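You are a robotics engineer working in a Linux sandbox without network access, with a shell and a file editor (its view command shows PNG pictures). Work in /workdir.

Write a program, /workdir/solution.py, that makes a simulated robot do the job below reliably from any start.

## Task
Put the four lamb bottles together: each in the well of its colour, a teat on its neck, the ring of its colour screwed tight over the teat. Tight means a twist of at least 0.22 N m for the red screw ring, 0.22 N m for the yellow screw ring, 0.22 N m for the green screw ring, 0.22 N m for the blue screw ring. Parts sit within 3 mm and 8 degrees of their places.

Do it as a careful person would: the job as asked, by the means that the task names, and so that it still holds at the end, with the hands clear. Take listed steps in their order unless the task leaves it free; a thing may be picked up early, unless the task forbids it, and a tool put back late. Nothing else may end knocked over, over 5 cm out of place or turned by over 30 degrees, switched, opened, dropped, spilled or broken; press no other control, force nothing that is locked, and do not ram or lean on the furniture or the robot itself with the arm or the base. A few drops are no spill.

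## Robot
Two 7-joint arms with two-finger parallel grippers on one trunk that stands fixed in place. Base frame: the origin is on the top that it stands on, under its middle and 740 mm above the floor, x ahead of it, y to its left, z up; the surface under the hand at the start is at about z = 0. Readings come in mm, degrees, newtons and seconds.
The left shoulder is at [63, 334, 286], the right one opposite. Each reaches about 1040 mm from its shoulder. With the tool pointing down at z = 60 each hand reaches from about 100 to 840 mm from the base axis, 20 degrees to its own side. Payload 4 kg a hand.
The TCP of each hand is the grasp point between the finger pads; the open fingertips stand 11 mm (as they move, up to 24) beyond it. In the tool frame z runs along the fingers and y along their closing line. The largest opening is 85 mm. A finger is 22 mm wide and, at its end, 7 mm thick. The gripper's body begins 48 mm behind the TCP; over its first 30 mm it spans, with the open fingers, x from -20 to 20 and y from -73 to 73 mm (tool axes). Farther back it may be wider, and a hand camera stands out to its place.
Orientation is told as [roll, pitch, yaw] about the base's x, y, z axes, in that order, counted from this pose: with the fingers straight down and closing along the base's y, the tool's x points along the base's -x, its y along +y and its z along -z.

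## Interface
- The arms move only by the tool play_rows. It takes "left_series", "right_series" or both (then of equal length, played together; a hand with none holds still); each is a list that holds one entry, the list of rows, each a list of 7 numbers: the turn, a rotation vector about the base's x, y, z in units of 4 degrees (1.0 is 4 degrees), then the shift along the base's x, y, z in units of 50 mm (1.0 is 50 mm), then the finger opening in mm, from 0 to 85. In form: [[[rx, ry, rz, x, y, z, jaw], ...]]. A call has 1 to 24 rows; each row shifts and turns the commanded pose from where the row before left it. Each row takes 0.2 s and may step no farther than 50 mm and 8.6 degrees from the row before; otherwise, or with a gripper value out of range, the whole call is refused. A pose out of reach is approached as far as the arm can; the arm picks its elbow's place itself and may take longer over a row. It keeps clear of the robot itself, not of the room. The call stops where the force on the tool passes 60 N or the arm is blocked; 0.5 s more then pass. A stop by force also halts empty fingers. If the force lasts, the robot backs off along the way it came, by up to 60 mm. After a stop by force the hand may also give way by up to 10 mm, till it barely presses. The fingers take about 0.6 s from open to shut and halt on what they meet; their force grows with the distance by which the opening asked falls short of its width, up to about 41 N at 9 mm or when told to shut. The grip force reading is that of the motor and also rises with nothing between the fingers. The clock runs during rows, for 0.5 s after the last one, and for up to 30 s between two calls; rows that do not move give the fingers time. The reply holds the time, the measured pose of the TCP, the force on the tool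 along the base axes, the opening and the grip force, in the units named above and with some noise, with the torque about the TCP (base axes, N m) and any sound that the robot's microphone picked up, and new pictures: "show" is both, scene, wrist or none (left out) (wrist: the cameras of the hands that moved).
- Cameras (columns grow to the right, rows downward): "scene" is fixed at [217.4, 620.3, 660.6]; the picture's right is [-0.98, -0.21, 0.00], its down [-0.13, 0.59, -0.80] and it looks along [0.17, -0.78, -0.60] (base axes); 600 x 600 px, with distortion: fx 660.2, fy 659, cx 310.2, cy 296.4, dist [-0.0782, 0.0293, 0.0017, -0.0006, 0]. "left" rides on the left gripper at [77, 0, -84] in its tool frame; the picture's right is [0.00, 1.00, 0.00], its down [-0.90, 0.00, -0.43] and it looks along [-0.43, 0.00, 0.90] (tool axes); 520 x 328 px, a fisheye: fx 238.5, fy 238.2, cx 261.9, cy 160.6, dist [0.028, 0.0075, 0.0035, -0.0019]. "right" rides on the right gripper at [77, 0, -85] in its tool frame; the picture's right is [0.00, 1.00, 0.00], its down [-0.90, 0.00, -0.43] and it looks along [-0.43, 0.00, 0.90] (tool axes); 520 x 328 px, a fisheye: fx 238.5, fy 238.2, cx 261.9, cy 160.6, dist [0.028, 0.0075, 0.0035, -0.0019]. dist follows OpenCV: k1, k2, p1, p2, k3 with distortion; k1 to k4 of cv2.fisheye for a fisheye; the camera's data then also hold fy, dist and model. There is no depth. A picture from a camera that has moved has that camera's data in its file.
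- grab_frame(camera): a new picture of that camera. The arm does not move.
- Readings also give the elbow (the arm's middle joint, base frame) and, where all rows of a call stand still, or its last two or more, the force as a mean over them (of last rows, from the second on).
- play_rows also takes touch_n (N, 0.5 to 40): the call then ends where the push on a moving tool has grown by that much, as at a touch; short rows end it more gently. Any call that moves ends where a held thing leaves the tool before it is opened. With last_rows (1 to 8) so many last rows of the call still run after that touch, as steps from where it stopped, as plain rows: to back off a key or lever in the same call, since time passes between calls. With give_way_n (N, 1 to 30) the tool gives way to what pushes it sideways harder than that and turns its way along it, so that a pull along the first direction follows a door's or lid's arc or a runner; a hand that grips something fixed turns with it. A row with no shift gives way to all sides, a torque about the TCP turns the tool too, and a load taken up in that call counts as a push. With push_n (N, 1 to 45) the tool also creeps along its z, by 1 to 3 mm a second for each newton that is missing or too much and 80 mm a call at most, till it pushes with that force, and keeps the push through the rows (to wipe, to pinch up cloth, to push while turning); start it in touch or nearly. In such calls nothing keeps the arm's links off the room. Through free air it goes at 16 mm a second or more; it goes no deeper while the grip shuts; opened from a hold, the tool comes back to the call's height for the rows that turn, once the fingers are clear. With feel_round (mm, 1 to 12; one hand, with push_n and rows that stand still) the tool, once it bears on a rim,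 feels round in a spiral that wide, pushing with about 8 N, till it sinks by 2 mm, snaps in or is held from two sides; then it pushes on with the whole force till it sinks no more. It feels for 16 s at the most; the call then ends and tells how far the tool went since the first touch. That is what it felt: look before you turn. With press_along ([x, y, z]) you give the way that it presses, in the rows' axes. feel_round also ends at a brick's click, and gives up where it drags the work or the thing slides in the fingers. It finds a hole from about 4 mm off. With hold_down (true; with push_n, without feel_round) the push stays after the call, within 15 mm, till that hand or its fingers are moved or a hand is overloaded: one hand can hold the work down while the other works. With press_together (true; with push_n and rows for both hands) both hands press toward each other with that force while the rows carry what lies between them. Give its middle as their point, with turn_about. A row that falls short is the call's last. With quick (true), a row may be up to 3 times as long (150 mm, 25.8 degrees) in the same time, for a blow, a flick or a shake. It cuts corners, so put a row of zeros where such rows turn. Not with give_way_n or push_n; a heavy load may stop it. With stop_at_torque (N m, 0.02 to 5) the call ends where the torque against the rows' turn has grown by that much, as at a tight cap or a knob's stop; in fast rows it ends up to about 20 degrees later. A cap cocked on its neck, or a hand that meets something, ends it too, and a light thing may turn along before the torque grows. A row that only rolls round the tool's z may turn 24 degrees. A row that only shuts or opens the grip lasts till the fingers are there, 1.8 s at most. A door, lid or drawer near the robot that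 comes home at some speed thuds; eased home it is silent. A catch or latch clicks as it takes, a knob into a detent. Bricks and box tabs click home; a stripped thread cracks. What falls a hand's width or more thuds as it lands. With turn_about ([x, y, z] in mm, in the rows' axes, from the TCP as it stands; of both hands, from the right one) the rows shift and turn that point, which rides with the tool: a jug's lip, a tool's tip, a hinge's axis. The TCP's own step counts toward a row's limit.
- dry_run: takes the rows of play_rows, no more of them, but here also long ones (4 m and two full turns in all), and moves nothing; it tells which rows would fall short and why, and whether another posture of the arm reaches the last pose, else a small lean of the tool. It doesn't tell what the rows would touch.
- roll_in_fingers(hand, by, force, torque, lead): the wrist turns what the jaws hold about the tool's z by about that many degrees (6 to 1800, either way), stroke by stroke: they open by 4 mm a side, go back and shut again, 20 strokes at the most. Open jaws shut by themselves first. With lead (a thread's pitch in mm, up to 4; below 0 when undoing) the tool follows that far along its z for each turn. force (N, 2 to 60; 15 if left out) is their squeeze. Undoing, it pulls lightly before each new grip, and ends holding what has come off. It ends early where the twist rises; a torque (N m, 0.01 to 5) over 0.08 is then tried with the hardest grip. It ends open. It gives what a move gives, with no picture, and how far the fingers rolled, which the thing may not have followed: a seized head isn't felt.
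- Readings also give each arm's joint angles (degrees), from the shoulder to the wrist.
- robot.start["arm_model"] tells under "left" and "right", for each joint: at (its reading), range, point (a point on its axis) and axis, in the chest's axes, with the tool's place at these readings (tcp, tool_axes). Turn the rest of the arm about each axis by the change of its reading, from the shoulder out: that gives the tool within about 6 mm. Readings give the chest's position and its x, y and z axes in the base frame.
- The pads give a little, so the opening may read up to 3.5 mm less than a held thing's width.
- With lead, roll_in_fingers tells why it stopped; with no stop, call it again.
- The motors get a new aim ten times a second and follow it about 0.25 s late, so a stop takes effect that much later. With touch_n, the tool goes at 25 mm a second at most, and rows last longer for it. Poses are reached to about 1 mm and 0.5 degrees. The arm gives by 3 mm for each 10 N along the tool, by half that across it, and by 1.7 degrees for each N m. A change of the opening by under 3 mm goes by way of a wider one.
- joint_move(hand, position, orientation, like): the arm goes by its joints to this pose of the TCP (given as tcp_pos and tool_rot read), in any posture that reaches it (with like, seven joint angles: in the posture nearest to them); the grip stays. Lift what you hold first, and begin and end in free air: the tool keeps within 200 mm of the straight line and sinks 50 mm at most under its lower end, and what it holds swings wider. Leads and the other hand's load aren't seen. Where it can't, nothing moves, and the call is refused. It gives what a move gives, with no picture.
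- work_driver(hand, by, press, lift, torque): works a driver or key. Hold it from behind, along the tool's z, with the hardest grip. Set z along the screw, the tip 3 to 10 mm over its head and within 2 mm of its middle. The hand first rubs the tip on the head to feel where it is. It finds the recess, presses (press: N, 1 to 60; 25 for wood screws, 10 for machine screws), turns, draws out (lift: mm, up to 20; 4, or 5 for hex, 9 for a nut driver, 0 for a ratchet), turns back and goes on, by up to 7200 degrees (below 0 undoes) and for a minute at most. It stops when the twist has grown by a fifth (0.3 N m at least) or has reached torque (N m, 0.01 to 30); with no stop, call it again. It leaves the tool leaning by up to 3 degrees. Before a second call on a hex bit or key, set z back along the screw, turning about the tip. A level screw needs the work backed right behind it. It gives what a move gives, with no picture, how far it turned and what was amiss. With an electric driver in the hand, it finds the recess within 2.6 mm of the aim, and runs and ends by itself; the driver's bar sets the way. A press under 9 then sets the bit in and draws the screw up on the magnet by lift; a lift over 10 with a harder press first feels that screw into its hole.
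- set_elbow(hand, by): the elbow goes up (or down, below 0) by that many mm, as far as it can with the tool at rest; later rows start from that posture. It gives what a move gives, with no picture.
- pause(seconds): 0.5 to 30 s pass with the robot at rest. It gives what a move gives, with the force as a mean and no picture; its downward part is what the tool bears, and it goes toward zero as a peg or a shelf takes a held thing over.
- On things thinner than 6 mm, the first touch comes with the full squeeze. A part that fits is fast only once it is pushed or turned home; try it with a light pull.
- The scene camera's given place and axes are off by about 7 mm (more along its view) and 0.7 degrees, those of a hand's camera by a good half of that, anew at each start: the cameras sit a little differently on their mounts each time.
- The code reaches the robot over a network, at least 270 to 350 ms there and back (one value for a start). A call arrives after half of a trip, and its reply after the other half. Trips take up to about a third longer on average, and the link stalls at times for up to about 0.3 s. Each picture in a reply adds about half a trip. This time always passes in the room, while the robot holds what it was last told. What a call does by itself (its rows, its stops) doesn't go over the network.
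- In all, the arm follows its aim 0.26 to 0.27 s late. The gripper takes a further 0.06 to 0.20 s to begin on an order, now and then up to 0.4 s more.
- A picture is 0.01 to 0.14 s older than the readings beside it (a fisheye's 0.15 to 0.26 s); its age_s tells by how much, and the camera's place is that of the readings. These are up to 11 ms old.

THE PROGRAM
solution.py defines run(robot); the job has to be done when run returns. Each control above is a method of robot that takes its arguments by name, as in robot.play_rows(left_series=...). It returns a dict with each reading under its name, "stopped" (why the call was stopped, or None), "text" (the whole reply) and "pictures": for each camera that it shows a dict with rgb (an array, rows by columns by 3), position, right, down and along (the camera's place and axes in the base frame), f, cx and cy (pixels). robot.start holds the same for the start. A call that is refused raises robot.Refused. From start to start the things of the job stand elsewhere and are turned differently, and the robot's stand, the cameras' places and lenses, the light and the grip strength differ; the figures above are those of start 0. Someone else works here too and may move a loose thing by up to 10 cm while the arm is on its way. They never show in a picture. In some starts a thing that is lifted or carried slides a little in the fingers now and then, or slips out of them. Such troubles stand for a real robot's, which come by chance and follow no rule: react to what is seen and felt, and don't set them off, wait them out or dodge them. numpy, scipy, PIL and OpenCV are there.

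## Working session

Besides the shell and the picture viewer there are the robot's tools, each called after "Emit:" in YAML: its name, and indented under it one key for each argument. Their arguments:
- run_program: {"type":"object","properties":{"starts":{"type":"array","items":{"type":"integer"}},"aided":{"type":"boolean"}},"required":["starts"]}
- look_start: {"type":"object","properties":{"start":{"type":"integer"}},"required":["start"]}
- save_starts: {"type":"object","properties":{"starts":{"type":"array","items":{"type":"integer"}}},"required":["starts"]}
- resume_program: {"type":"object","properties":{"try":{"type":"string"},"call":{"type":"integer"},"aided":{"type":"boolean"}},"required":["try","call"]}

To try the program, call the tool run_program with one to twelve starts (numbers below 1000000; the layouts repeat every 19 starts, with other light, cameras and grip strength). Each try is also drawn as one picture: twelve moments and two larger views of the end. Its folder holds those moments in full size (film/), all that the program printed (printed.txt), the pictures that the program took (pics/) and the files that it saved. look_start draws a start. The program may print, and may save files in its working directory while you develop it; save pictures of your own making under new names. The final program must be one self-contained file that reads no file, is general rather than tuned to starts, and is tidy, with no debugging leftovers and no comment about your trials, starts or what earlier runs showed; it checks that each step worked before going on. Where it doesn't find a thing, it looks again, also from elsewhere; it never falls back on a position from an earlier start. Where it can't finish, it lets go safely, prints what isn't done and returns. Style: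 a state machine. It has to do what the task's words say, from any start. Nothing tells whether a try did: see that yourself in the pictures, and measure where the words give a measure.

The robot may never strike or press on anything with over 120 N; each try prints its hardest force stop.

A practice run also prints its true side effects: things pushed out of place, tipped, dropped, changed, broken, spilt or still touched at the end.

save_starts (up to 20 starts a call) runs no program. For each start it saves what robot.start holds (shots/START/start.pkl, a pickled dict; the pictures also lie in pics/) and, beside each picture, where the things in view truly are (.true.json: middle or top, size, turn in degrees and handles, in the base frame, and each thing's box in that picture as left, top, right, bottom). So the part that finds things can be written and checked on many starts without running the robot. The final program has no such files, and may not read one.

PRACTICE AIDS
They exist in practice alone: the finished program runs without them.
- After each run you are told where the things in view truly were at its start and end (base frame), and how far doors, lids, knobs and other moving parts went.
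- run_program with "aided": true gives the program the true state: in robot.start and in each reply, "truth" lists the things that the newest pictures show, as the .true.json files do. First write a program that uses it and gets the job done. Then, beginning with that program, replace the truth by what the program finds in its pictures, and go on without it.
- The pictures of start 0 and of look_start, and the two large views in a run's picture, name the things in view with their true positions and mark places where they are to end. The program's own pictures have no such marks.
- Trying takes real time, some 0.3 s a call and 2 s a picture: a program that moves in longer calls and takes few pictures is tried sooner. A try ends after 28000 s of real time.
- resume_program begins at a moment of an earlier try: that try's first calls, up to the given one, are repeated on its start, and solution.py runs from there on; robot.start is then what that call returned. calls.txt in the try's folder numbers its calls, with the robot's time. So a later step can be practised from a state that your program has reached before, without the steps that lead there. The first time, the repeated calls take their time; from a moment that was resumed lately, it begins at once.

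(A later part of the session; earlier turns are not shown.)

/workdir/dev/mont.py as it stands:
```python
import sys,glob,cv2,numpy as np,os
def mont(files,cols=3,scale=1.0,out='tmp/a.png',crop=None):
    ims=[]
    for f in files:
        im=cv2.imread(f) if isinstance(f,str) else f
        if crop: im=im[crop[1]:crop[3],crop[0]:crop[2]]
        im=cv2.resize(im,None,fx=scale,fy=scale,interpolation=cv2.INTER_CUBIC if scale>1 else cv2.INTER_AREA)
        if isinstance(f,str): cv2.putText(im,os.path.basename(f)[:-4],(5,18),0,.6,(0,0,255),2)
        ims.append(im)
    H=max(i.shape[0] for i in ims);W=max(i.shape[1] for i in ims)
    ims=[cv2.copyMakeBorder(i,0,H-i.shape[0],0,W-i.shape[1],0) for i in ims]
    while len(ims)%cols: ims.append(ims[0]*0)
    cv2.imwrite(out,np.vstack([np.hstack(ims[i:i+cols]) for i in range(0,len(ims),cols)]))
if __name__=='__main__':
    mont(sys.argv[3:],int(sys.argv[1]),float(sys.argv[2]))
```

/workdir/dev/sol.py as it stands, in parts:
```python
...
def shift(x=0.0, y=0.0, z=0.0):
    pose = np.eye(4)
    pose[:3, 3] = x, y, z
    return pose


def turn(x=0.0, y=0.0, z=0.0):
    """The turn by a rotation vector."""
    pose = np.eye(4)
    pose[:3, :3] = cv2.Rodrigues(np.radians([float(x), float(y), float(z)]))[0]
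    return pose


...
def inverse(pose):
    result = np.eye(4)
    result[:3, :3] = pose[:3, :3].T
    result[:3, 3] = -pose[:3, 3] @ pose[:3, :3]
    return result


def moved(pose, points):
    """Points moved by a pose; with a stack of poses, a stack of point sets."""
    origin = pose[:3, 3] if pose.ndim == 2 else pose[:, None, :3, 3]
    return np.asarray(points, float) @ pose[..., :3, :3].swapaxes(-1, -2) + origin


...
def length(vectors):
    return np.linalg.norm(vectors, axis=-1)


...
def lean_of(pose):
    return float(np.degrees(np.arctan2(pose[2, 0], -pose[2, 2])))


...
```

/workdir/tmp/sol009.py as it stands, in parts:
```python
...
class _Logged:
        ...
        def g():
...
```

Emit:
run_program:
  starts: [1,2,3,5,6,7,9,10,11,12,13,17]
  aided: true

```text
start 1: the program ran to its end; ended at 754 s after 328 calls; force stops 0; side effects: none; picture: runs/011_start1/film.png
truly, at the start (base frame, mm): red bottle middle [381.0, 44.0, 64.0], turned 85.0 degrees; rubber teat middle [104.0, -65.0, 27.0], turned -141.0 degrees; yellow bottle middle [122.0, 46.0, 64.0], turned -113.0 degrees; rubber teat middle [202.0, -304.0, 27.0], turned 57.0 degrees; green bottle middle [344.0, 177.0, 64.0], turned 6.0 degrees; rubber teat middle [415.0, -438.0, 27.0], turned 76.0 degrees; blue bottle middle [262.0, 203.0, 64.0], turned -20.0 degrees; rubber teat middle [378.0, -285.0, 27.0], turned 42.0 degrees; red screw ring middle [127.0, -459.0, 9.0], turned 0.0 degrees; yellow screw ring middle [426.0, -69.0, 9.0], turned 95.0 degrees; green screw ring middle [129.0, -181.0, 9.0], turned 39.0 degrees; blue screw ring middle [254.0, -376.0, 9.0], turned -120.0 degrees; bottle leaflet middle [571.0, 10.0, 133.0], turned -92.0 degrees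; scrap tray middle [370.0, 410.0, 15.0], turned -90.0 degrees
truly, at the end (base frame, mm): red bottle middle [265.0, 27.0, 74.0], turned 87.0 degrees; rubber teat middle [265.0, -61.0, 159.0], turned 169.0 degrees; yellow bottle middle [265.0, -61.0, 74.0], turned -94.0 degrees; rubber teat middle [266.0, 28.0, 159.0], turned -3.0 degrees; green bottle middle [265.0, -149.0, 74.0], turned -4.0 degrees; rubber teat middle [265.0, -149.0, 159.0], turned 90.0 degrees; blue bottle middle [265.0, -237.0, 74.0], turned -93.0 degrees; rubber teat middle [265.0, -238.0, 159.0], turned 41.0 degrees; red screw ring middle [265.0, 27.0, 134.0], turned -43.0 degrees; yellow screw ring middle [265.0, -61.0, 134.0], turned 48.0 degrees; green screw ring middle [265.0, -149.0, 134.0], turned 32.0 degrees; blue screw ring middle [265.0, -237.0, 134.0], turned -152.0 degrees; new cartridge middle [265.0, 525.0, 40.0], turned -90.0 degrees; clogged cartridge middle [400.0, 545.0, 40.0], turned -90.0 degrees
Setback: the rubber teat is not where it was seen.
All four bottles are put together.
sim 753 s, real 769 s, calls 329, setbacks 1

start 2: the program ran to its end; ended at 831 s after 341 calls; force stops 0; side effects: none; picture: runs/011_start2/film.png
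truly, at the start (base frame, mm): red bottle middle [224.0, -37.0, 64.0], turned -31.0 degrees; rubber teat middle [430.0, -476.0, 27.0], turned 1.0 degrees; yellow bottle middle [381.0, 29.0, 64.0], turned -134.0 degrees; rubber teat middle [341.0, -510.0, 27.0], turned -154.0 degrees; green bottle middle [438.0, -96.0, 64.0], turned 15.0 degrees; rubber teat middle [95.0, -455.0, 27.0], turned 148.0 degrees; blue bottle middle [232.0, 52.0, 64.0], turned 38.0 degrees; rubber teat middle [395.0, -292.0, 27.0], turned 161.0 degrees; red screw ring middle [86.0, -610.0, 9.0], turned 90.0 degrees; yellow screw ring middle [235.0, -628.0, 9.0], turned 36.0 degrees; green screw ring middle [369.0, -631.0, 9.0], turned -111.0 degrees; blue screw ring middle [96.0, -746.0, 9.0], turned -152.0 degrees; bottle leaflet middle [611.0, -331.0, 133.0], turned -86.0 degrees; scrap tray middle [370.0, 210.0, 15.0], turned -90.0 degrees
truly, at the end (base frame, mm): red bottle middle [129.0, 19.0, 26.0], turned -32.0 degrees; rubber teat middle [265.0, -437.0, 159.0], turned -4.0 degrees; yellow bottle middle [265.0, -261.0, 74.0], turned 176.0 degrees; rubber teat middle [341.0, -510.0, 27.0], turned -154.0 degrees; green bottle middle [264.0, -349.0, 74.0], turned 0.0 degrees; rubber teat middle [95.0, -455.0, 27.0], turned 148.0 degrees; blue bottle middle [265.0, -437.0, 74.0], turned -4.0 degrees; rubber teat middle [265.0, -262.0, 159.0], turned -172.0 degrees; red screw ring middle [86.0, -610.0, 9.0], turned 90.0 degrees; yellow screw ring middle [265.0, -261.0, 134.0], turned 67.0 degrees; green screw ring middle [369.0, -631.0, 9.0], turned -111.0 degrees; blue screw ring middle [265.0, -437.0, 134.0], turned -60.0 degrees; red end cap middle [255.0, 640.0, 11.0], turned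 -90.0 degrees; steel screen middle [370.0, 645.0, 62.0], turned -90.0 degrees; blue filter bell middle [380.0, 765.0, 74.0], turned -90.0 degrees; new cartridge middle [265.0, 325.0, 40.0], turned -90.0 degrees
Setback: the right hand fell short: stopped (right hand): the held thing left the tool; the commanded pose is now the measured one.
Setback: the green bottle has slipped out of the fingers.
Not done at the red well: its bottle is not in place, its teat is not in place, its ring is not in place.
Not done at the green well: its bottle is not in place, its teat is not in place, its ring is not in place.
sim 831 s, real 801 s, calls 342, setbacks 3

start 3: the program ran to its end; ended at 736 s after 316 calls; force stops 0; side effects: none; picture: runs/011_start3/film.png
truly, at the start (base frame, mm): red bottle middle [235.0, 210.0, 64.0], turned 7.0 degrees; rubber teat middle [408.0, -196.0, 27.0], turned -132.0 degrees; yellow bottle middle [392.0, -46.0, 64.0], turned 177.0 degrees; rubber teat middle [428.0, -309.0, 27.0], turned 33.0 degrees; green bottle middle [384.0, 62.0, 64.0], turned 31.0 degrees; rubber teat middle [129.0, -49.0, 27.0], turned 21.0 degrees; blue bottle middle [131.0, 25.0, 64.0], turned 158.0 degrees; rubber teat middle [174.0, -262.0, 27.0], turned -115.0 degrees; red screw ring middle [415.0, -485.0, 9.0], turned 15.0 degrees; yellow screw ring middle [514.0, -391.0, 9.0], turned -116.0 degrees; green screw ring middle [315.0, -365.0, 9.0], turned -93.0 degrees; blue screw ring middle [329.0, -448.0, 9.0], turned 7.0 degrees; bottle leaflet middle [611.0, -90.0, 133.0], turned -99.0 degrees
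truly, at the end (base frame, mm): red bottle middle [265.0, 27.0, 74.0], turned -3.0 degrees; rubber teat middle [265.0, -149.0, 159.0], turned -131.0 degrees; yellow bottle middle [265.0, -61.0, 74.0], turned 177.0 degrees; rubber teat middle [264.0, -236.0, 159.0], turned 26.0 degrees; green bottle middle [265.0, -149.0, 74.0], turned -4.0 degrees; rubber teat middle [265.0, -61.0, 159.0], turned 13.0 degrees; blue bottle middle [265.0, -237.0, 74.0], turned 87.0 degrees; rubber teat middle [265.0, 26.0, 159.0], turned -58.0 degrees; red screw ring middle [265.0, 27.0, 134.0], turned 136.0 degrees; yellow screw ring middle [265.0, -61.0, 134.0], turned -117.0 degrees; green screw ring middle [265.0, -149.0, 134.0], turned -53.0 degrees; blue screw ring middle [265.0, -237.0, 134.0], turned 52.0 degrees; new cartridge middle [265.0, 525.0, 40.0], turned -90.0 degrees; clogged cartridge middle [400.0, 545.0, 40.0], turned -90.0 degrees
All four bottles are put together.
sim 735 s, real 748 s, calls 317, setbacks 0

start 5: the program ran to its end; ended at 750 s after 333 calls; force stops 0; side effects: none; picture: runs/011_start5/film.png
truly, at the start (base frame, mm): red bottle middle [526.0, -530.0, 64.0], turned -3.0 degrees; rubber teat middle [262.0, -360.0, 27.0], turned 36.0 degrees; yellow bottle middle [764.0, -578.0, 64.0], turned -4.0 degrees; rubber teat middle [286.0, -152.0, 27.0], turned -154.0 degrees; green bottle middle [649.0, -626.0, 64.0], turned 125.0 degrees; rubber teat middle [471.0, -22.0, 27.0], turned -109.0 degrees; blue bottle middle [717.0, -493.0, 64.0], turned 114.0 degrees; rubber teat middle [335.0, -371.0, 27.0], turned 91.0 degrees; red screw ring middle [235.0, -271.0, 9.0], turned 10.0 degrees; yellow screw ring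 middle [387.0, 42.0, 9.0], turned -105.0 degrees; green screw ring middle [69.0, -175.0, 9.0], turned -133.0 degrees; blue screw ring middle [486.0, -117.0, 9.0], turned 106.0 degrees; bottle leaflet middle [235.0, -577.0, 133.0], turned 143.0 degrees
truly, at the end (base frame, mm): red bottle middle [539.0, -418.0, 74.0], turned 41.0 degrees; rubber teat middle [539.0, -418.0, 159.0], turned 93.0 degrees; yellow bottle middle [477.0, -356.0, 74.0], turned -49.0 degrees; rubber teat middle [352.0, -232.0, 159.0], turned -156.0 degrees; green bottle middle [415.0, -294.0, 74.0], turned 132.0 degrees; rubber teat middle [415.0, -294.0, 159.0], turned -114.0 degrees; blue bottle middle [352.0, -232.0, 74.0], turned 131.0 degrees; rubber teat middle [477.0, -356.0, 159.0], turned 105.0 degrees; red screw ring middle [539.0, -418.0, 134.0], turned -136.0 degrees; yellow screw ring middle [477.0, -356.0, 134.0], turned 147.0 degrees; green screw ring middle [415.0, -294.0, 134.0], turned -73.0 degrees; blue screw ring middle [352.0, -232.0, 134.0], turned 108.0 degrees; bottle leaflet middle [235.0, -577.0, 133.0], turned 143.0 degrees
Setback: the right hand fell short: stopped in row 7 (right hand): the held thing left the tool; the commanded pose is now the measured one.
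All four bottles are put together.
sim 750 s, real 774 s, calls 334, setbacks 1

start 6: the program ran to its end; ended at 764 s after 334 calls; force stops 0; side effects: none; picture: runs/011_start6/film.png
truly, at the start (base frame, mm): red bottle middle [348.0, -57.0, 64.0], turned 33.0 degrees; rubber teat middle [116.0, -3.0, 27.0], turned 32.0 degrees; yellow bottle middle [302.0, 163.0, 64.0], turned -60.0 degrees; rubber teat middle [257.0, -283.0, 27.0], turned 139.0 degrees; green bottle middle [224.0, 357.0, 64.0], turned 87.0 degrees; rubber teat middle [158.0, -352.0, 27.0], turned -24.0 degrees; blue bottle middle [129.0, 189.0, 64.0], turned -20.0 degrees; rubber teat middle [354.0, -250.0, 27.0], turned -93.0 degrees; red screw ring middle [320.0, -310.0, 9.0], turned 72.0 degrees; yellow screw ring middle [229.0, -356.0, 9.0], turned 126.0 degrees; green screw ring middle [363.0, -140.0, 9.0], turned 100.0 degrees; blue screw ring middle [164.0, -64.0, 9.0], turned -1.0 degrees; bottle leaflet middle [528.0, -27.0, 133.0], turned -96.0 degrees
truly, at the end (base frame, mm): red bottle middle [265.0, 77.0, 74.0], turned -3.0 degrees; rubber teat middle [266.0, -11.0, 159.0], turned 27.0 degrees; yellow bottle middle [265.0, -11.0, 74.0], turned -93.0 degrees; rubber teat middle [264.0, -99.0, 159.0], turned 166.0 degrees; green bottle middle [265.0, -99.0, 74.0], turned -2.0 degrees; rubber teat middle [265.0, 77.0, 159.0], turned -72.0 degrees; blue bottle middle [265.0, -187.0, 74.0], turned -93.0 degrees; rubber teat middle [265.0, -186.0, 159.0], turned -97.0 degrees; red screw ring middle [265.0, 77.0, 134.0], turned 146.0 degrees; yellow screw ring middle [265.0, -11.0, 134.0], turned -157.0 degrees; green screw ring middle [265.0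, -99.0, 134.0], turned 87.0 degrees; blue screw ring middle [265.0, -187.0, 134.0], turned 28.0 degrees; new cartridge middle [265.0, 575.0, 40.0], turned -90.0 degrees; clogged cartridge middle [400.0, 595.0, 40.0], turned -90.0 degrees; scrap tray middle [370.0, 460.0, 15.0], turned -90.0 degrees
All four bottles are put together.
sim 764 s, real 785 s, calls 335, setbacks 0

start 7: the program ran to its end; ended at 736 s after 314 calls; force stops 0; side effects: none; picture: runs/011_start7/film.png
truly, at the start (base frame, mm): red bottle middle [349.0, 195.0, 64.0], turned -97.0 degrees; rubber teat middle [444.0, -136.0, 27.0], turned -46.0 degrees; yellow bottle middle [143.0, 40.0, 64.0], turned 45.0 degrees; rubber teat middle [217.0, -344.0, 27.0], turned -137.0 degrees; green bottle middle [437.0, 262.0, 64.0], turned 80.0 degrees; rubber teat middle [358.0, -106.0, 27.0], turned 148.0 degrees; blue bottle middle [79.0, 212.0, 64.0], turned -134.0 degrees; rubber teat middle [132.0, -388.0, 27.0], turned 158.0 degrees; red screw ring middle [90.0, -186.0, 9.0], turned -8.0 degrees; yellow screw ring middle [171.0, -113.0, 9.0], turned 128.0 degrees; green screw ring middle [394.0, 61.0, 9.0], turned 156.0 degrees; blue screw ring middle [154.0, -226.0, 9.0], turned -77.0 degrees; bottle leaflet middle [617.0, -104.0, 133.0], turned -85.0 degrees; scrap tray middle [370.0, 460.0, 15.0], turned -90.0 degrees
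truly, at the end (base frame, mm): red bottle middle [265.0, 77.0, 74.0], turned -94.0 degrees; rubber teat middle [265.0, -98.0, 159.0], turned -51.0 degrees; yellow bottle middle [265.0, -11.0, 74.0], turned -3.0 degrees; rubber teat middle [266.0, -186.0, 159.0], turned -159.0 degrees; green bottle middle [265.0, -99.0, 74.0], turned 87.0 degrees; rubber teat middle [266.0, -10.0, 159.0], turned 146.0 degrees; blue bottle middle [265.0, -187.0, 74.0], turned 88.0 degrees; rubber teat middle [264.0, 77.0, 159.0], turned 139.0 degrees; red screw ring middle [265.0, 77.0, 134.0], turned 38.0 degrees; yellow screw ring middle [265.0, -11.0, 134.0], turned 142.0 degrees; green screw ring middle [265.0, -99.0, 134.0], turned 108.0 degrees; blue screw ring middle [265.0, -187.0, 134.0], turned -95.0 degrees; new cartridge middle [265.0, 575.0, 40.0], turned -90.0 degrees; clogged cartridge middle [400.0, 595.0, 40.0], turned -90.0 degrees; scrap tray middle [370.0, 460.0, 15.0], turned -90.0 degrees
All four bottles are put together.
sim 735 s, real 747 s, calls 315, setbacks 0

start 9: the program ran to its end; ended at 720 s after 290 calls; force stops 0; side effects: none; picture: runs/011_start9/film.png
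truly, at the start (base frame, mm): red bottle middle [424.0, 146.0, 64.0], turned -7.0 degrees; rubber teat middle [97.0, -469.0, 27.0], turned 176.0 degrees; yellow bottle middle [217.0, 209.0, 64.0], turned -86.0 degrees; rubber teat middle [183.0, -84.0, 27.0], turned -29.0 degrees; green bottle middle [418.0, -4.0, 64.0], turned -156.0 degrees; rubber teat middle [283.0, -349.0, 27.0], turned 123.0 degrees; blue bottle middle [89.0, 59.0, 64.0], turned 108.0 degrees; rubber teat middle [439.0, -358.0, 27.0], turned 69.0 degrees; red screw ring middle [269.0, -432.0, 9.0], turned -86.0 degrees; yellow screw ring middle [105.0, -149.0, 9.0], turned -81.0 degrees; green screw ring middle [400.0, -259.0, 9.0], turned -79.0 degrees; blue screw ring middle [408.0, -107.0, 9.0], turned 19.0 degrees; bottle leaflet middle [576.0, -27.0, 133.0], turned -92.0 degrees
truly, at the end (base frame, mm): red bottle middle [265.0, 27.0, 74.0], turned -4.0 degrees; rubber teat middle [97.0, -469.0, 27.0], turned 176.0 degrees; yellow bottle middle [265.0, -61.0, 74.0], turned 177.0 degrees; rubber teat middle [265.0, -61.0, 159.0], turned -48.0 degrees; green bottle middle [266.0, -149.0, 74.0], turned -180.0 degrees; rubber teat middle [265.0, 27.0, 159.0], turned 116.0 degrees; blue bottle middle [265.0, -237.0, 74.0], turned 86.0 degrees; rubber teat middle [264.0, -237.0, 159.0], turned 79.0 degrees; red screw ring middle [265.0, 27.0, 134.0], turned -102.0 degrees; yellow screw ring middle [265.0, -61.0, 134.0], turned -77.0 degrees; green screw ring middle [400.0, -259.0, 9.0], turned -79.0 degrees; blue screw ring middle [265.0, -237.0, 134.0], turned -30.0 degrees; new cartridge middle [265.0, 525.0, 40.0], turned -90.0 degrees; clogged cartridge middle [400.0, 545.0, 40.0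], turned -90.0 degrees
Setback: the left hand fell short: out of reach.
Not done at the green well: its bottle is not in place, its teat is not in place, its ring is not in place.
sim 719 s, real 683 s, calls 291, setbacks 1

start 10: the program ran to its end; ended at 819 s after 341 calls; force stops 0; side effects: none; picture: runs/011_start10/film.png
truly, at the start (base frame, mm): red bottle middle [174.0, -264.0, 64.0], turned 53.0 degrees; rubber teat middle [353.0, -239.0, 27.0], turned -149.0 degrees; yellow bottle middle [112.0, 47.0, 64.0], turned 61.0 degrees; rubber teat middle [154.0, -606.0, 27.0], turned 127.0 degrees; green bottle middle [144.0, -122.0, 64.0], turned -26.0 degrees; rubber teat middle [136.0, -437.0, 27.0], turned 131.0 degrees; blue bottle middle [475.0, 20.0, 64.0], turned 61.0 degrees; rubber teat middle [156.0, -763.0, 27.0], turned 145.0 degrees; red screw ring middle [169.0, -513.0, 9.0], turned 118.0 degrees; yellow screw ring middle [376.0, -508.0, 9.0], turned 69.0 degrees; green screw ring middle [397.0, -398.0, 9.0], turned 112.0 degrees; blue screw ring middle [310.0, -721.0, 9.0], turned 107.0 degrees; bottle leaflet middle [566.0, -251.0, 133.0], turned -86.0 degrees; folded green t-shirt middle [-196.0, -708.0, 31.0], turned -179.0 degrees; scrap tray middle [370.0, 210.0, 15.0], turned -90.0 degrees; folded green t-shirt middle [-192.0, -700.0, 10.0], turned 179.0 degrees
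truly, at the end (base frame, mm): red bottle middle [265.0, -173.0, 74.0], turned 87.0 degrees; rubber teat middle [265.0, -261.0, 159.0], turned -153.0 degrees; yellow bottle middle [265.0, -261.0, 74.0], turned -4.0 degrees; rubber teat middle [266.0, -349.0, 159.0], turned 146.0 degrees; green bottle middle [265.0, -349.0, 74.0], turned -93.0 degrees; rubber teat middle [265.0, -173.0, 159.0], turned 127.0 degrees; blue bottle middle [265.0, -437.0, 74.0], turned -4.0 degrees; rubber teat middle [265.0, -437.0, 159.0], turned -179.0 degrees; red screw ring middle [265.0, -173.0, 134.0], turned 134.0 degrees; yellow screw ring middle [265.0, -261.0, 134.0], turned 147.0 degrees; green screw ring middle [265.0, -349.0, 134.0], turned 84.0 degrees; blue screw ring middle [265.0, -437.0, 134.0], turned 96.0 degrees; steel screen middle [370.0, 645.0, 62.0], turned -90.0 degrees; blue filter bell middle [380.0, 765.0, 74.0], turned -90.0 degrees; new cartridge middle [265.0, 325.0, 40.0], turned -90.0 degrees
Setback: the right hand fell short: stopped (right hand): the held thing left the tool; the commanded pose is now the measured one.
All four bottles are put together.
sim 818 s, real 810 s, calls 342, setbacks 1

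start 11: the program ran to its end; ended at 781 s after 329 calls; force stops 0; side effects: none; picture: runs/011_start11/film.png
truly, at the start (base frame, mm): red bottle middle [103.0, 67.0, 64.0], turned 41.0 degrees; rubber teat middle [346.0, -209.0, 27.0], turned 159.0 degrees; yellow bottle middle [325.0, 86.0, 64.0], turned -98.0 degrees; rubber teat middle [243.0, -312.0, 27.0], turned -65.0 degrees; green bottle middle [264.0, 340.0, 64.0], turned 37.0 degrees; rubber teat middle [339.0, -39.0, 27.0], turned -92.0 degrees; blue bottle middle [288.0, 178.0, 64.0], turned 165.0 degrees; rubber teat middle [102.0, -128.0, 27.0], turned 85.0 degrees; yellow screw ring middle [336.0, -101.0, 9.0], turned -125.0 degrees; green screw ring middle [359.0, -318.0, 9.0], turned -101.0 degrees; blue screw ring middle [-48.0, -247.0, 9.0], turned -102.0 degrees; bottle leaflet middle [502.0, 21.0, 133.0], turned -95.0 degrees
truly, at the end (base frame, mm): red bottle middle [215.0, 77.0, 74.0], turned -2.0 degrees; yellow bottle middle [215.0, -11.0, 74.0], turned -3.0 degrees; green bottle middle [215.0, -99.0, 74.0], turned 87.0 degrees; rubber teat middle [215.0, -11.0, 159.0], turned -128.0 degrees; blue bottle middle [215.0, -187.0, 74.0], turned 87.0 degrees; rubber teat middle [215.0, -99.0, 159.0], turned 79.0 degrees; yellow screw ring middle [215.0, -11.0, 134.0], turned -137.0 degrees; blue screw ring middle [215.0, -187.0, 134.0], turned -133.0 degrees; new cartridge middle [215.0, 575.0, 40.0], turned -90.0 degrees; clogged cartridge middle [350.0, 595.0, 40.0], turned -90.0 degrees; scrap tray middle [320.0, 460.0, 15.0], turned -90.0 degrees
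Setback: the right hand fell short: out of reach.
All four bottles are put together.
sim 780 s, real 802 s, calls 330, setbacks 1

start 12: the program ran to its end; ended at 834 s after 348 calls; force stops 0; side effects: none; picture: runs/011_start12/film.png
truly, at the start (base frame, mm): red bottle middle [69.0, -195.0, 64.0], turned -16.0 degrees; rubber teat middle [68.0, -640.0, 27.0], turned 43.0 degrees; yellow bottle middle [368.0, -179.0, 64.0], turned 155.0 degrees; rubber teat middle [252.0, -578.0, 27.0], turned -101.0 degrees; green bottle middle [205.0, -81.0, 64.0], turned 28.0 degrees; rubber teat middle [185.0, -586.0, 27.0], turned 166.0 degrees; blue bottle middle [361.0, -22.0, 64.0], turned 48.0 degrees; rubber teat middle [395.0, -607.0, 27.0], turned -64.0 degrees; red screw ring middle [353.0, -450.0, 9.0], turned 117.0 degrees; yellow screw ring middle [376.0, -281.0, 9.0], turned 109.0 degrees; green screw ring middle [349.0, -370.0, 9.0], turned 11.0 degrees; blue screw ring middle [307.0, -694.0, 9.0], turned 114.0 degrees; bottle leaflet middle [547.0, -368.0, 133.0], turned -95.0 degrees; scrap tray middle [320.0, 160.0, 15.0], turned -90.0 degrees
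truly, at the end (base frame, mm): red bottle middle [215.0, -223.0, 74.0], turned -4.0 degrees; rubber teat middle [215.0, -310.0, 159.0], turned -140.0 degrees; yellow bottle middle [215.0, -311.0, 74.0], turned 87.0 degrees; rubber teat middle [215.0, -399.0, 159.0], turned -59.0 degrees; green bottle middle [215.0, -399.0, 74.0], turned -3.0 degrees; rubber teat middle [214.0, -223.0, 159.0], turned -62.0 degrees; blue bottle middle [215.0, -487.0, 74.0], turned -93.0 degrees; rubber teat middle [215.0, -487.0, 159.0], turned -53.0 degrees; red screw ring middle [215.0, -223.0, 134.0], turned -167.0 degrees; yellow screw ring middle [215.0, -311.0, 134.0], turned 56.0 degrees; green screw ring middle [215.0, -399.0, 134.0], turned -31.0 degrees; blue screw ring middle [215.0, -487.0, 134.0], turned 145.0 degrees
Setback: the yellow ring is not where it was seen.
All four bottles are put together.
sim 834 s, real 873 s, calls 349, setbacks 1

start 13: the program ran to its end; ended at 644 s after 263 calls; force stops 0; side effects: none; picture: runs/011_start13/film.png
truly, at the start (base frame, mm): red bottle middle [304.0, 231.0, 64.0], turned 84.0 degrees; rubber teat middle [127.0, -238.0, 27.0], turned -78.0 degrees; yellow bottle middle [414.0, 16.0, 64.0], turned 45.0 degrees; rubber teat middle [394.0, -415.0, 27.0], turned -154.0 degrees; green bottle middle [283.0, 331.0, 64.0], turned 135.0 degrees; rubber teat middle [164.0, -15.0, 27.0], turned 179.0 degrees; blue bottle middle [105.0, 186.0, 64.0], turned -104.0 degrees; rubber teat middle [141.0, -185.0, 27.0], turned 179.0 degrees; red screw ring middle [395.0, -477.0, 9.0], turned 162.0 degrees; yellow screw ring middle [385.0, -175.0, 9.0], turned 138.0 degrees; green screw ring middle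 [213.0, -393.0, 9.0], turned -158.0 degrees; blue screw ring middle [343.0, -269.0, 9.0], turned 32.0 degrees; bottle leaflet middle [582.0, -139.0, 133.0], turned -92.0 degrees
truly, at the end (base frame, mm): red bottle middle [265.0, 77.0, 74.0], turned 86.0 degrees; rubber teat middle [127.0, -238.0, 27.0], turned -78.0 degrees; yellow bottle middle [383.0, -8.0, 26.0], turned 158.0 degrees; rubber teat middle [265.0, -187.0, 159.0], turned -142.0 degrees; green bottle middle [265.0, -99.0, 74.0], turned 177.0 degrees; rubber teat middle [265.0, -99.0, 159.0], turned 148.0 degrees; blue bottle middle [265.0, -187.0, 74.0], turned 177.0 degrees; rubber teat middle [265.0, 76.0, 159.0], turned 173.0 degrees; red screw ring middle [265.0, 77.0, 134.0], turned -46.0 degrees; yellow screw ring middle [385.0, -175.0, 9.0], turned 138.0 degrees; green screw ring middle [265.0, -99.0, 134.0], turned -160.0 degrees; blue screw ring middle [265.0, -187.0, 134.0], turned -12.0 degrees; clogged cartridge middle [400.0, 595.0, 40.0], turned -90.0 degrees; scrap tray middle [370.0, 460.0, 15.0], turned -90.0 degrees
Setback: the right hand fell short: stopped in row 7 (right hand): the held thing left the tool; the commanded pose is now the measured one.
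Setback: the yellow bottle is not where it was seen.
Not done at the yellow well: its bottle is not in place, its teat is not in place, its ring is not in place.
sim 643 s, real 640 s, calls 264, setbacks 2

start 17: the program ran to its end; ended at 822 s after 327 calls; force stops 0; side effects: none; picture: runs/011_start17/film.png
truly, at the start (base frame, mm): red bottle middle [385.0, -133.0, 64.0], turned 22.0 degrees; rubber teat middle [295.0, -930.0, 27.0], turned 12.0 degrees; yellow bottle middle [165.0, -207.0, 64.0], turned 104.0 degrees; rubber teat middle [56.0, -639.0, 27.0], turned 165.0 degrees; green bottle middle [232.0, -119.0, 64.0], turned 10.0 degrees; rubber teat middle [386.0, -484.0, 27.0], turned 157.0 degrees; blue bottle middle [348.0, -270.0, 64.0], turned 72.0 degrees; rubber teat middle [329.0, -498.0, 27.0], turned 74.0 degrees; red screw ring middle [327.0, -726.0, 9.0], turned -29.0 degrees; yellow screw ring middle [338.0, -398.0, 9.0], turned 113.0 degrees; green screw ring middle [95.0, -500.0, 9.0], turned -46.0 degrees; blue screw ring middle [32.0, -803.0, 9.0], turned 67.0 degrees; bottle leaflet middle [539.0, -408.0, 133.0], turned -91.0 degrees; scrap tray middle [320.0, 60.0, 15.0], turned -90.0 degrees; clogged cartridge middle [350.0, 195.0, 40.0], turned -90.0 degrees
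truly, at the end (base frame, mm): red bottle middle [215.0, -323.0, 74.0], turned -3.0 degrees; rubber teat middle [215.0, -323.0, 159.0], turned 143.0 degrees; yellow bottle middle [215.0, -411.0, 74.0], turned 87.0 degrees; rubber teat middle [216.0, -411.0, 159.0], turned -77.0 degrees; green bottle middle [215.0, -499.0, 74.0], turned -3.0 degrees; rubber teat middle [215.0, -499.0, 159.0], turned 140.0 degrees; blue bottle middle [215.0, -587.0, 74.0], turned -3.0 degrees; rubber teat middle [215.0, -587.0, 159.0], turned 69.0 degrees; red screw ring middle [215.0, -323.0, 134.0], turned -15.0 degrees; yellow screw ring middle [215.0, -411.0, 134.0], turned 72.0 degrees; green screw ring middle [215.0, -499.0, 134.0], turned -47.0 degrees; blue screw ring middle [215.0, -587.0, 134.0], turned 98.0 degrees; blue filter bell middle [330.0, 615.0, 74.0], turned -90.0 degrees; steel screen middle [320.0, 495.0, 62.0], turned -90.0 degrees; red end cap middle [205.0, 490.0, 11.0], turned -90.0 degrees
All four bottles are put together.
sim 821 s, real 829 s, calls 328, setbacks 0
```

```bash
cd /workdir
cat > dev/slides.py <<'P'
from util import *
# in-hand motion from truth
for d in sorted(glob.glob('/workdir/runs/%03d_*'%int(sys.argv[1]))):
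    log=pickle.load(open(d+'/log.pkl','rb')); s=d.split('start')[1]
    ref={}; g=[]
    for i,(n,k,r) in enumerate(log):
        if not isinstance(r,dict) or n in('grab_frame','start'): continue
        h=k.get('hand') or ('left' if 'left_series' in k else 'right')
        T=shift(*r[h+'_tcp_pos']); T[:3,:3]=Rotation.from_euler('xyz',r[h+'_tool_rot'],degrees=True).as_matrix(); T=T@turn(y=180)
        if r.get('heard') or (r['stopped'] and 'left the tool' in r['stopped']): print('  ',s,i,r.get('heard'),(r['stopped'] or '')[:60],T[:3,3],r[h+'_opening'],ref.get(h,[0])[0])
        if r[h+'_gripper_force']>10 and r[h+'_opening']>5:
            g.append(r[h+'_gripper_force'])
            name='teat' if r[h+'_opening']<25 else 'ring' if r[h+'_opening']<45 else ' bottle'
            c=[t for t in r['truth'] if name in t['name']]
            if not c: continue
            t=min(c,key=lambda t:length(T[:3,3]-t['centre'])); loc=moved(inverse(T),t['centre'])
            if h in ref and (length(loc-ref[h][1])>1.8 or abs(t['tilt']-ref[h][2])>1) and not (name=='ring' and 130<t['centre'][2]<146):
                print('  ',s,i,n,t['name'],'slid',loc-ref[h][1],'tilt',ref[h][2],t['tilt'],'lean',round(lean_of(T)),'z',t['centre'][2])
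            ref[h]=(t['name'],loc,t['tilt'])
        else: ref.pop(h,None)
    print(s,'grip',max(g))
P
python3 dev/slides.py 11
```

```text
   1 71 play_rows blue bottle slid [-0.34  0.4   6.5 ] tilt 0 0 lean 0 z 113.0
   1 86 play_rows rubber teat slid [ 0.24 -0.59  3.2 ] tilt 0 0 lean 0 z 166.0
   1 138 joint_move rubber teat slid [ 1.51 -0.48  2.19] tilt 2 1 lean -12 z 227.0
   1 288 joint_move red screw ring slid [-0.02 -0.01  0.94] tilt 0 4 lean 18 z 236.0
   1 289 joint_move red screw ring slid [-0.36  0.29 -1.  ] tilt 4 0 lean 22 z 212.0
1 grip 40.4
   10 137 joint_move rubber teat slid [-0.44  0.32 -0.05] tilt 1 4 lean -21 z 257.0
   10 138 joint_move rubber teat slid [-0.14 -0.47 -0.14] tilt 4 2 lean -22 z 230.0
   10 152 None stopped (right hand): the held thing left the tool; the comm [ 310.7 -627.1  192.8] 0.0 blue screw ring
   10 305 joint_move red screw ring slid [-0.24  0.38  0.3 ] tilt 0 12 lean 0 z 325.0
   10 306 joint_move red screw ring slid [0.31 0.66 0.28] tilt 12 1 lean -12 z 210.0
10 grip 21.5
   11 250 joint_move blue screw ring slid [ 0.3  -0.58 -0.01] tilt 0 2 lean -21 z 239.0
   11 251 joint_move blue screw ring slid [-0.31 -0.46 -0.06] tilt 2 0 lean -22 z 211.0
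   11 293 joint_move red screw ring slid [ 0.89  0.08 -0.33] tilt 0 2 lean -28 z 213.0
11 grip 38.8
12 grip 24.5
   13 27 None stopped in row 7 (right hand): the held thing left the tool; [414.5  16.5 232.9] 0.0 yellow bottle
   13 42 play_rows red bottle slid [ 0.4  0.6 -1.8] tilt 0 0 lean 0 z 74.0
13 grip 20.4
   17 84 joint_move yellow bottle slid [-0.39 -0.51 -0.69] tilt 0 22 lean 0 z 319.0
   17 85 joint_move yellow bottle slid [0.47 0.04 0.07] tilt 22 0 lean 22 z 263.0
   17 291 joint_move green screw ring slid [-0.66  0.03  0.01] tilt 0 4 lean -23 z 216.0
   17 292 joint_move green screw ring slid [-0.33  0.73 -0.57] tilt 4 0 lean -22 z 211.0
17 grip 35.4
   2 54 play_rows yellow bottle slid [ 0.27  0.64 13.5 ] tilt 0 2 lean 0 z 194.0
   2 58 play_rows yellow bottle slid [ 0.73 -0.06 -0.31] tilt 2 0 lean 0 z 74.0
   2 83 play_rows yellow bottle slid [-0.34 -0.08  2.8 ] tilt 0 0 lean 0 z 204.0
   2 123 None stopped (right hand): the held thing left the tool; the comm [224.9 -36.3 233.4] 0.1 0
   2 166 play_rows yellow screw ring slid [247.26  29.12 178.85] tilt 0 0 lean 12 z 9.0
2 grip 22.6
3 grip 22.4
   5 55 None stopped in row 7 (right hand): the held thing left the tool; [ 717.  -493.3  228. ] 0.0 blue bottle
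   5 66 play_rows blue bottle slid [-0.23  0.19  5.6 ] tilt 0 0 lean 0 z 202.0
   5 292 joint_move red screw ring slid [-0.1  -0.05  0.98] tilt 0 7 lean -19 z 251.0
   5 293 joint_move red screw ring slid [ 0.04 -0.63 -0.63] tilt 7 0 lean -22 z 211.0
5 grip 20.5
6 grip 29.4
7 grip 41.5
   9 250 joint_move red screw ring slid [ 0.57  0.07 -0.65] tilt 2 0 lean -12 z 211.0
9 grip 29.3
```

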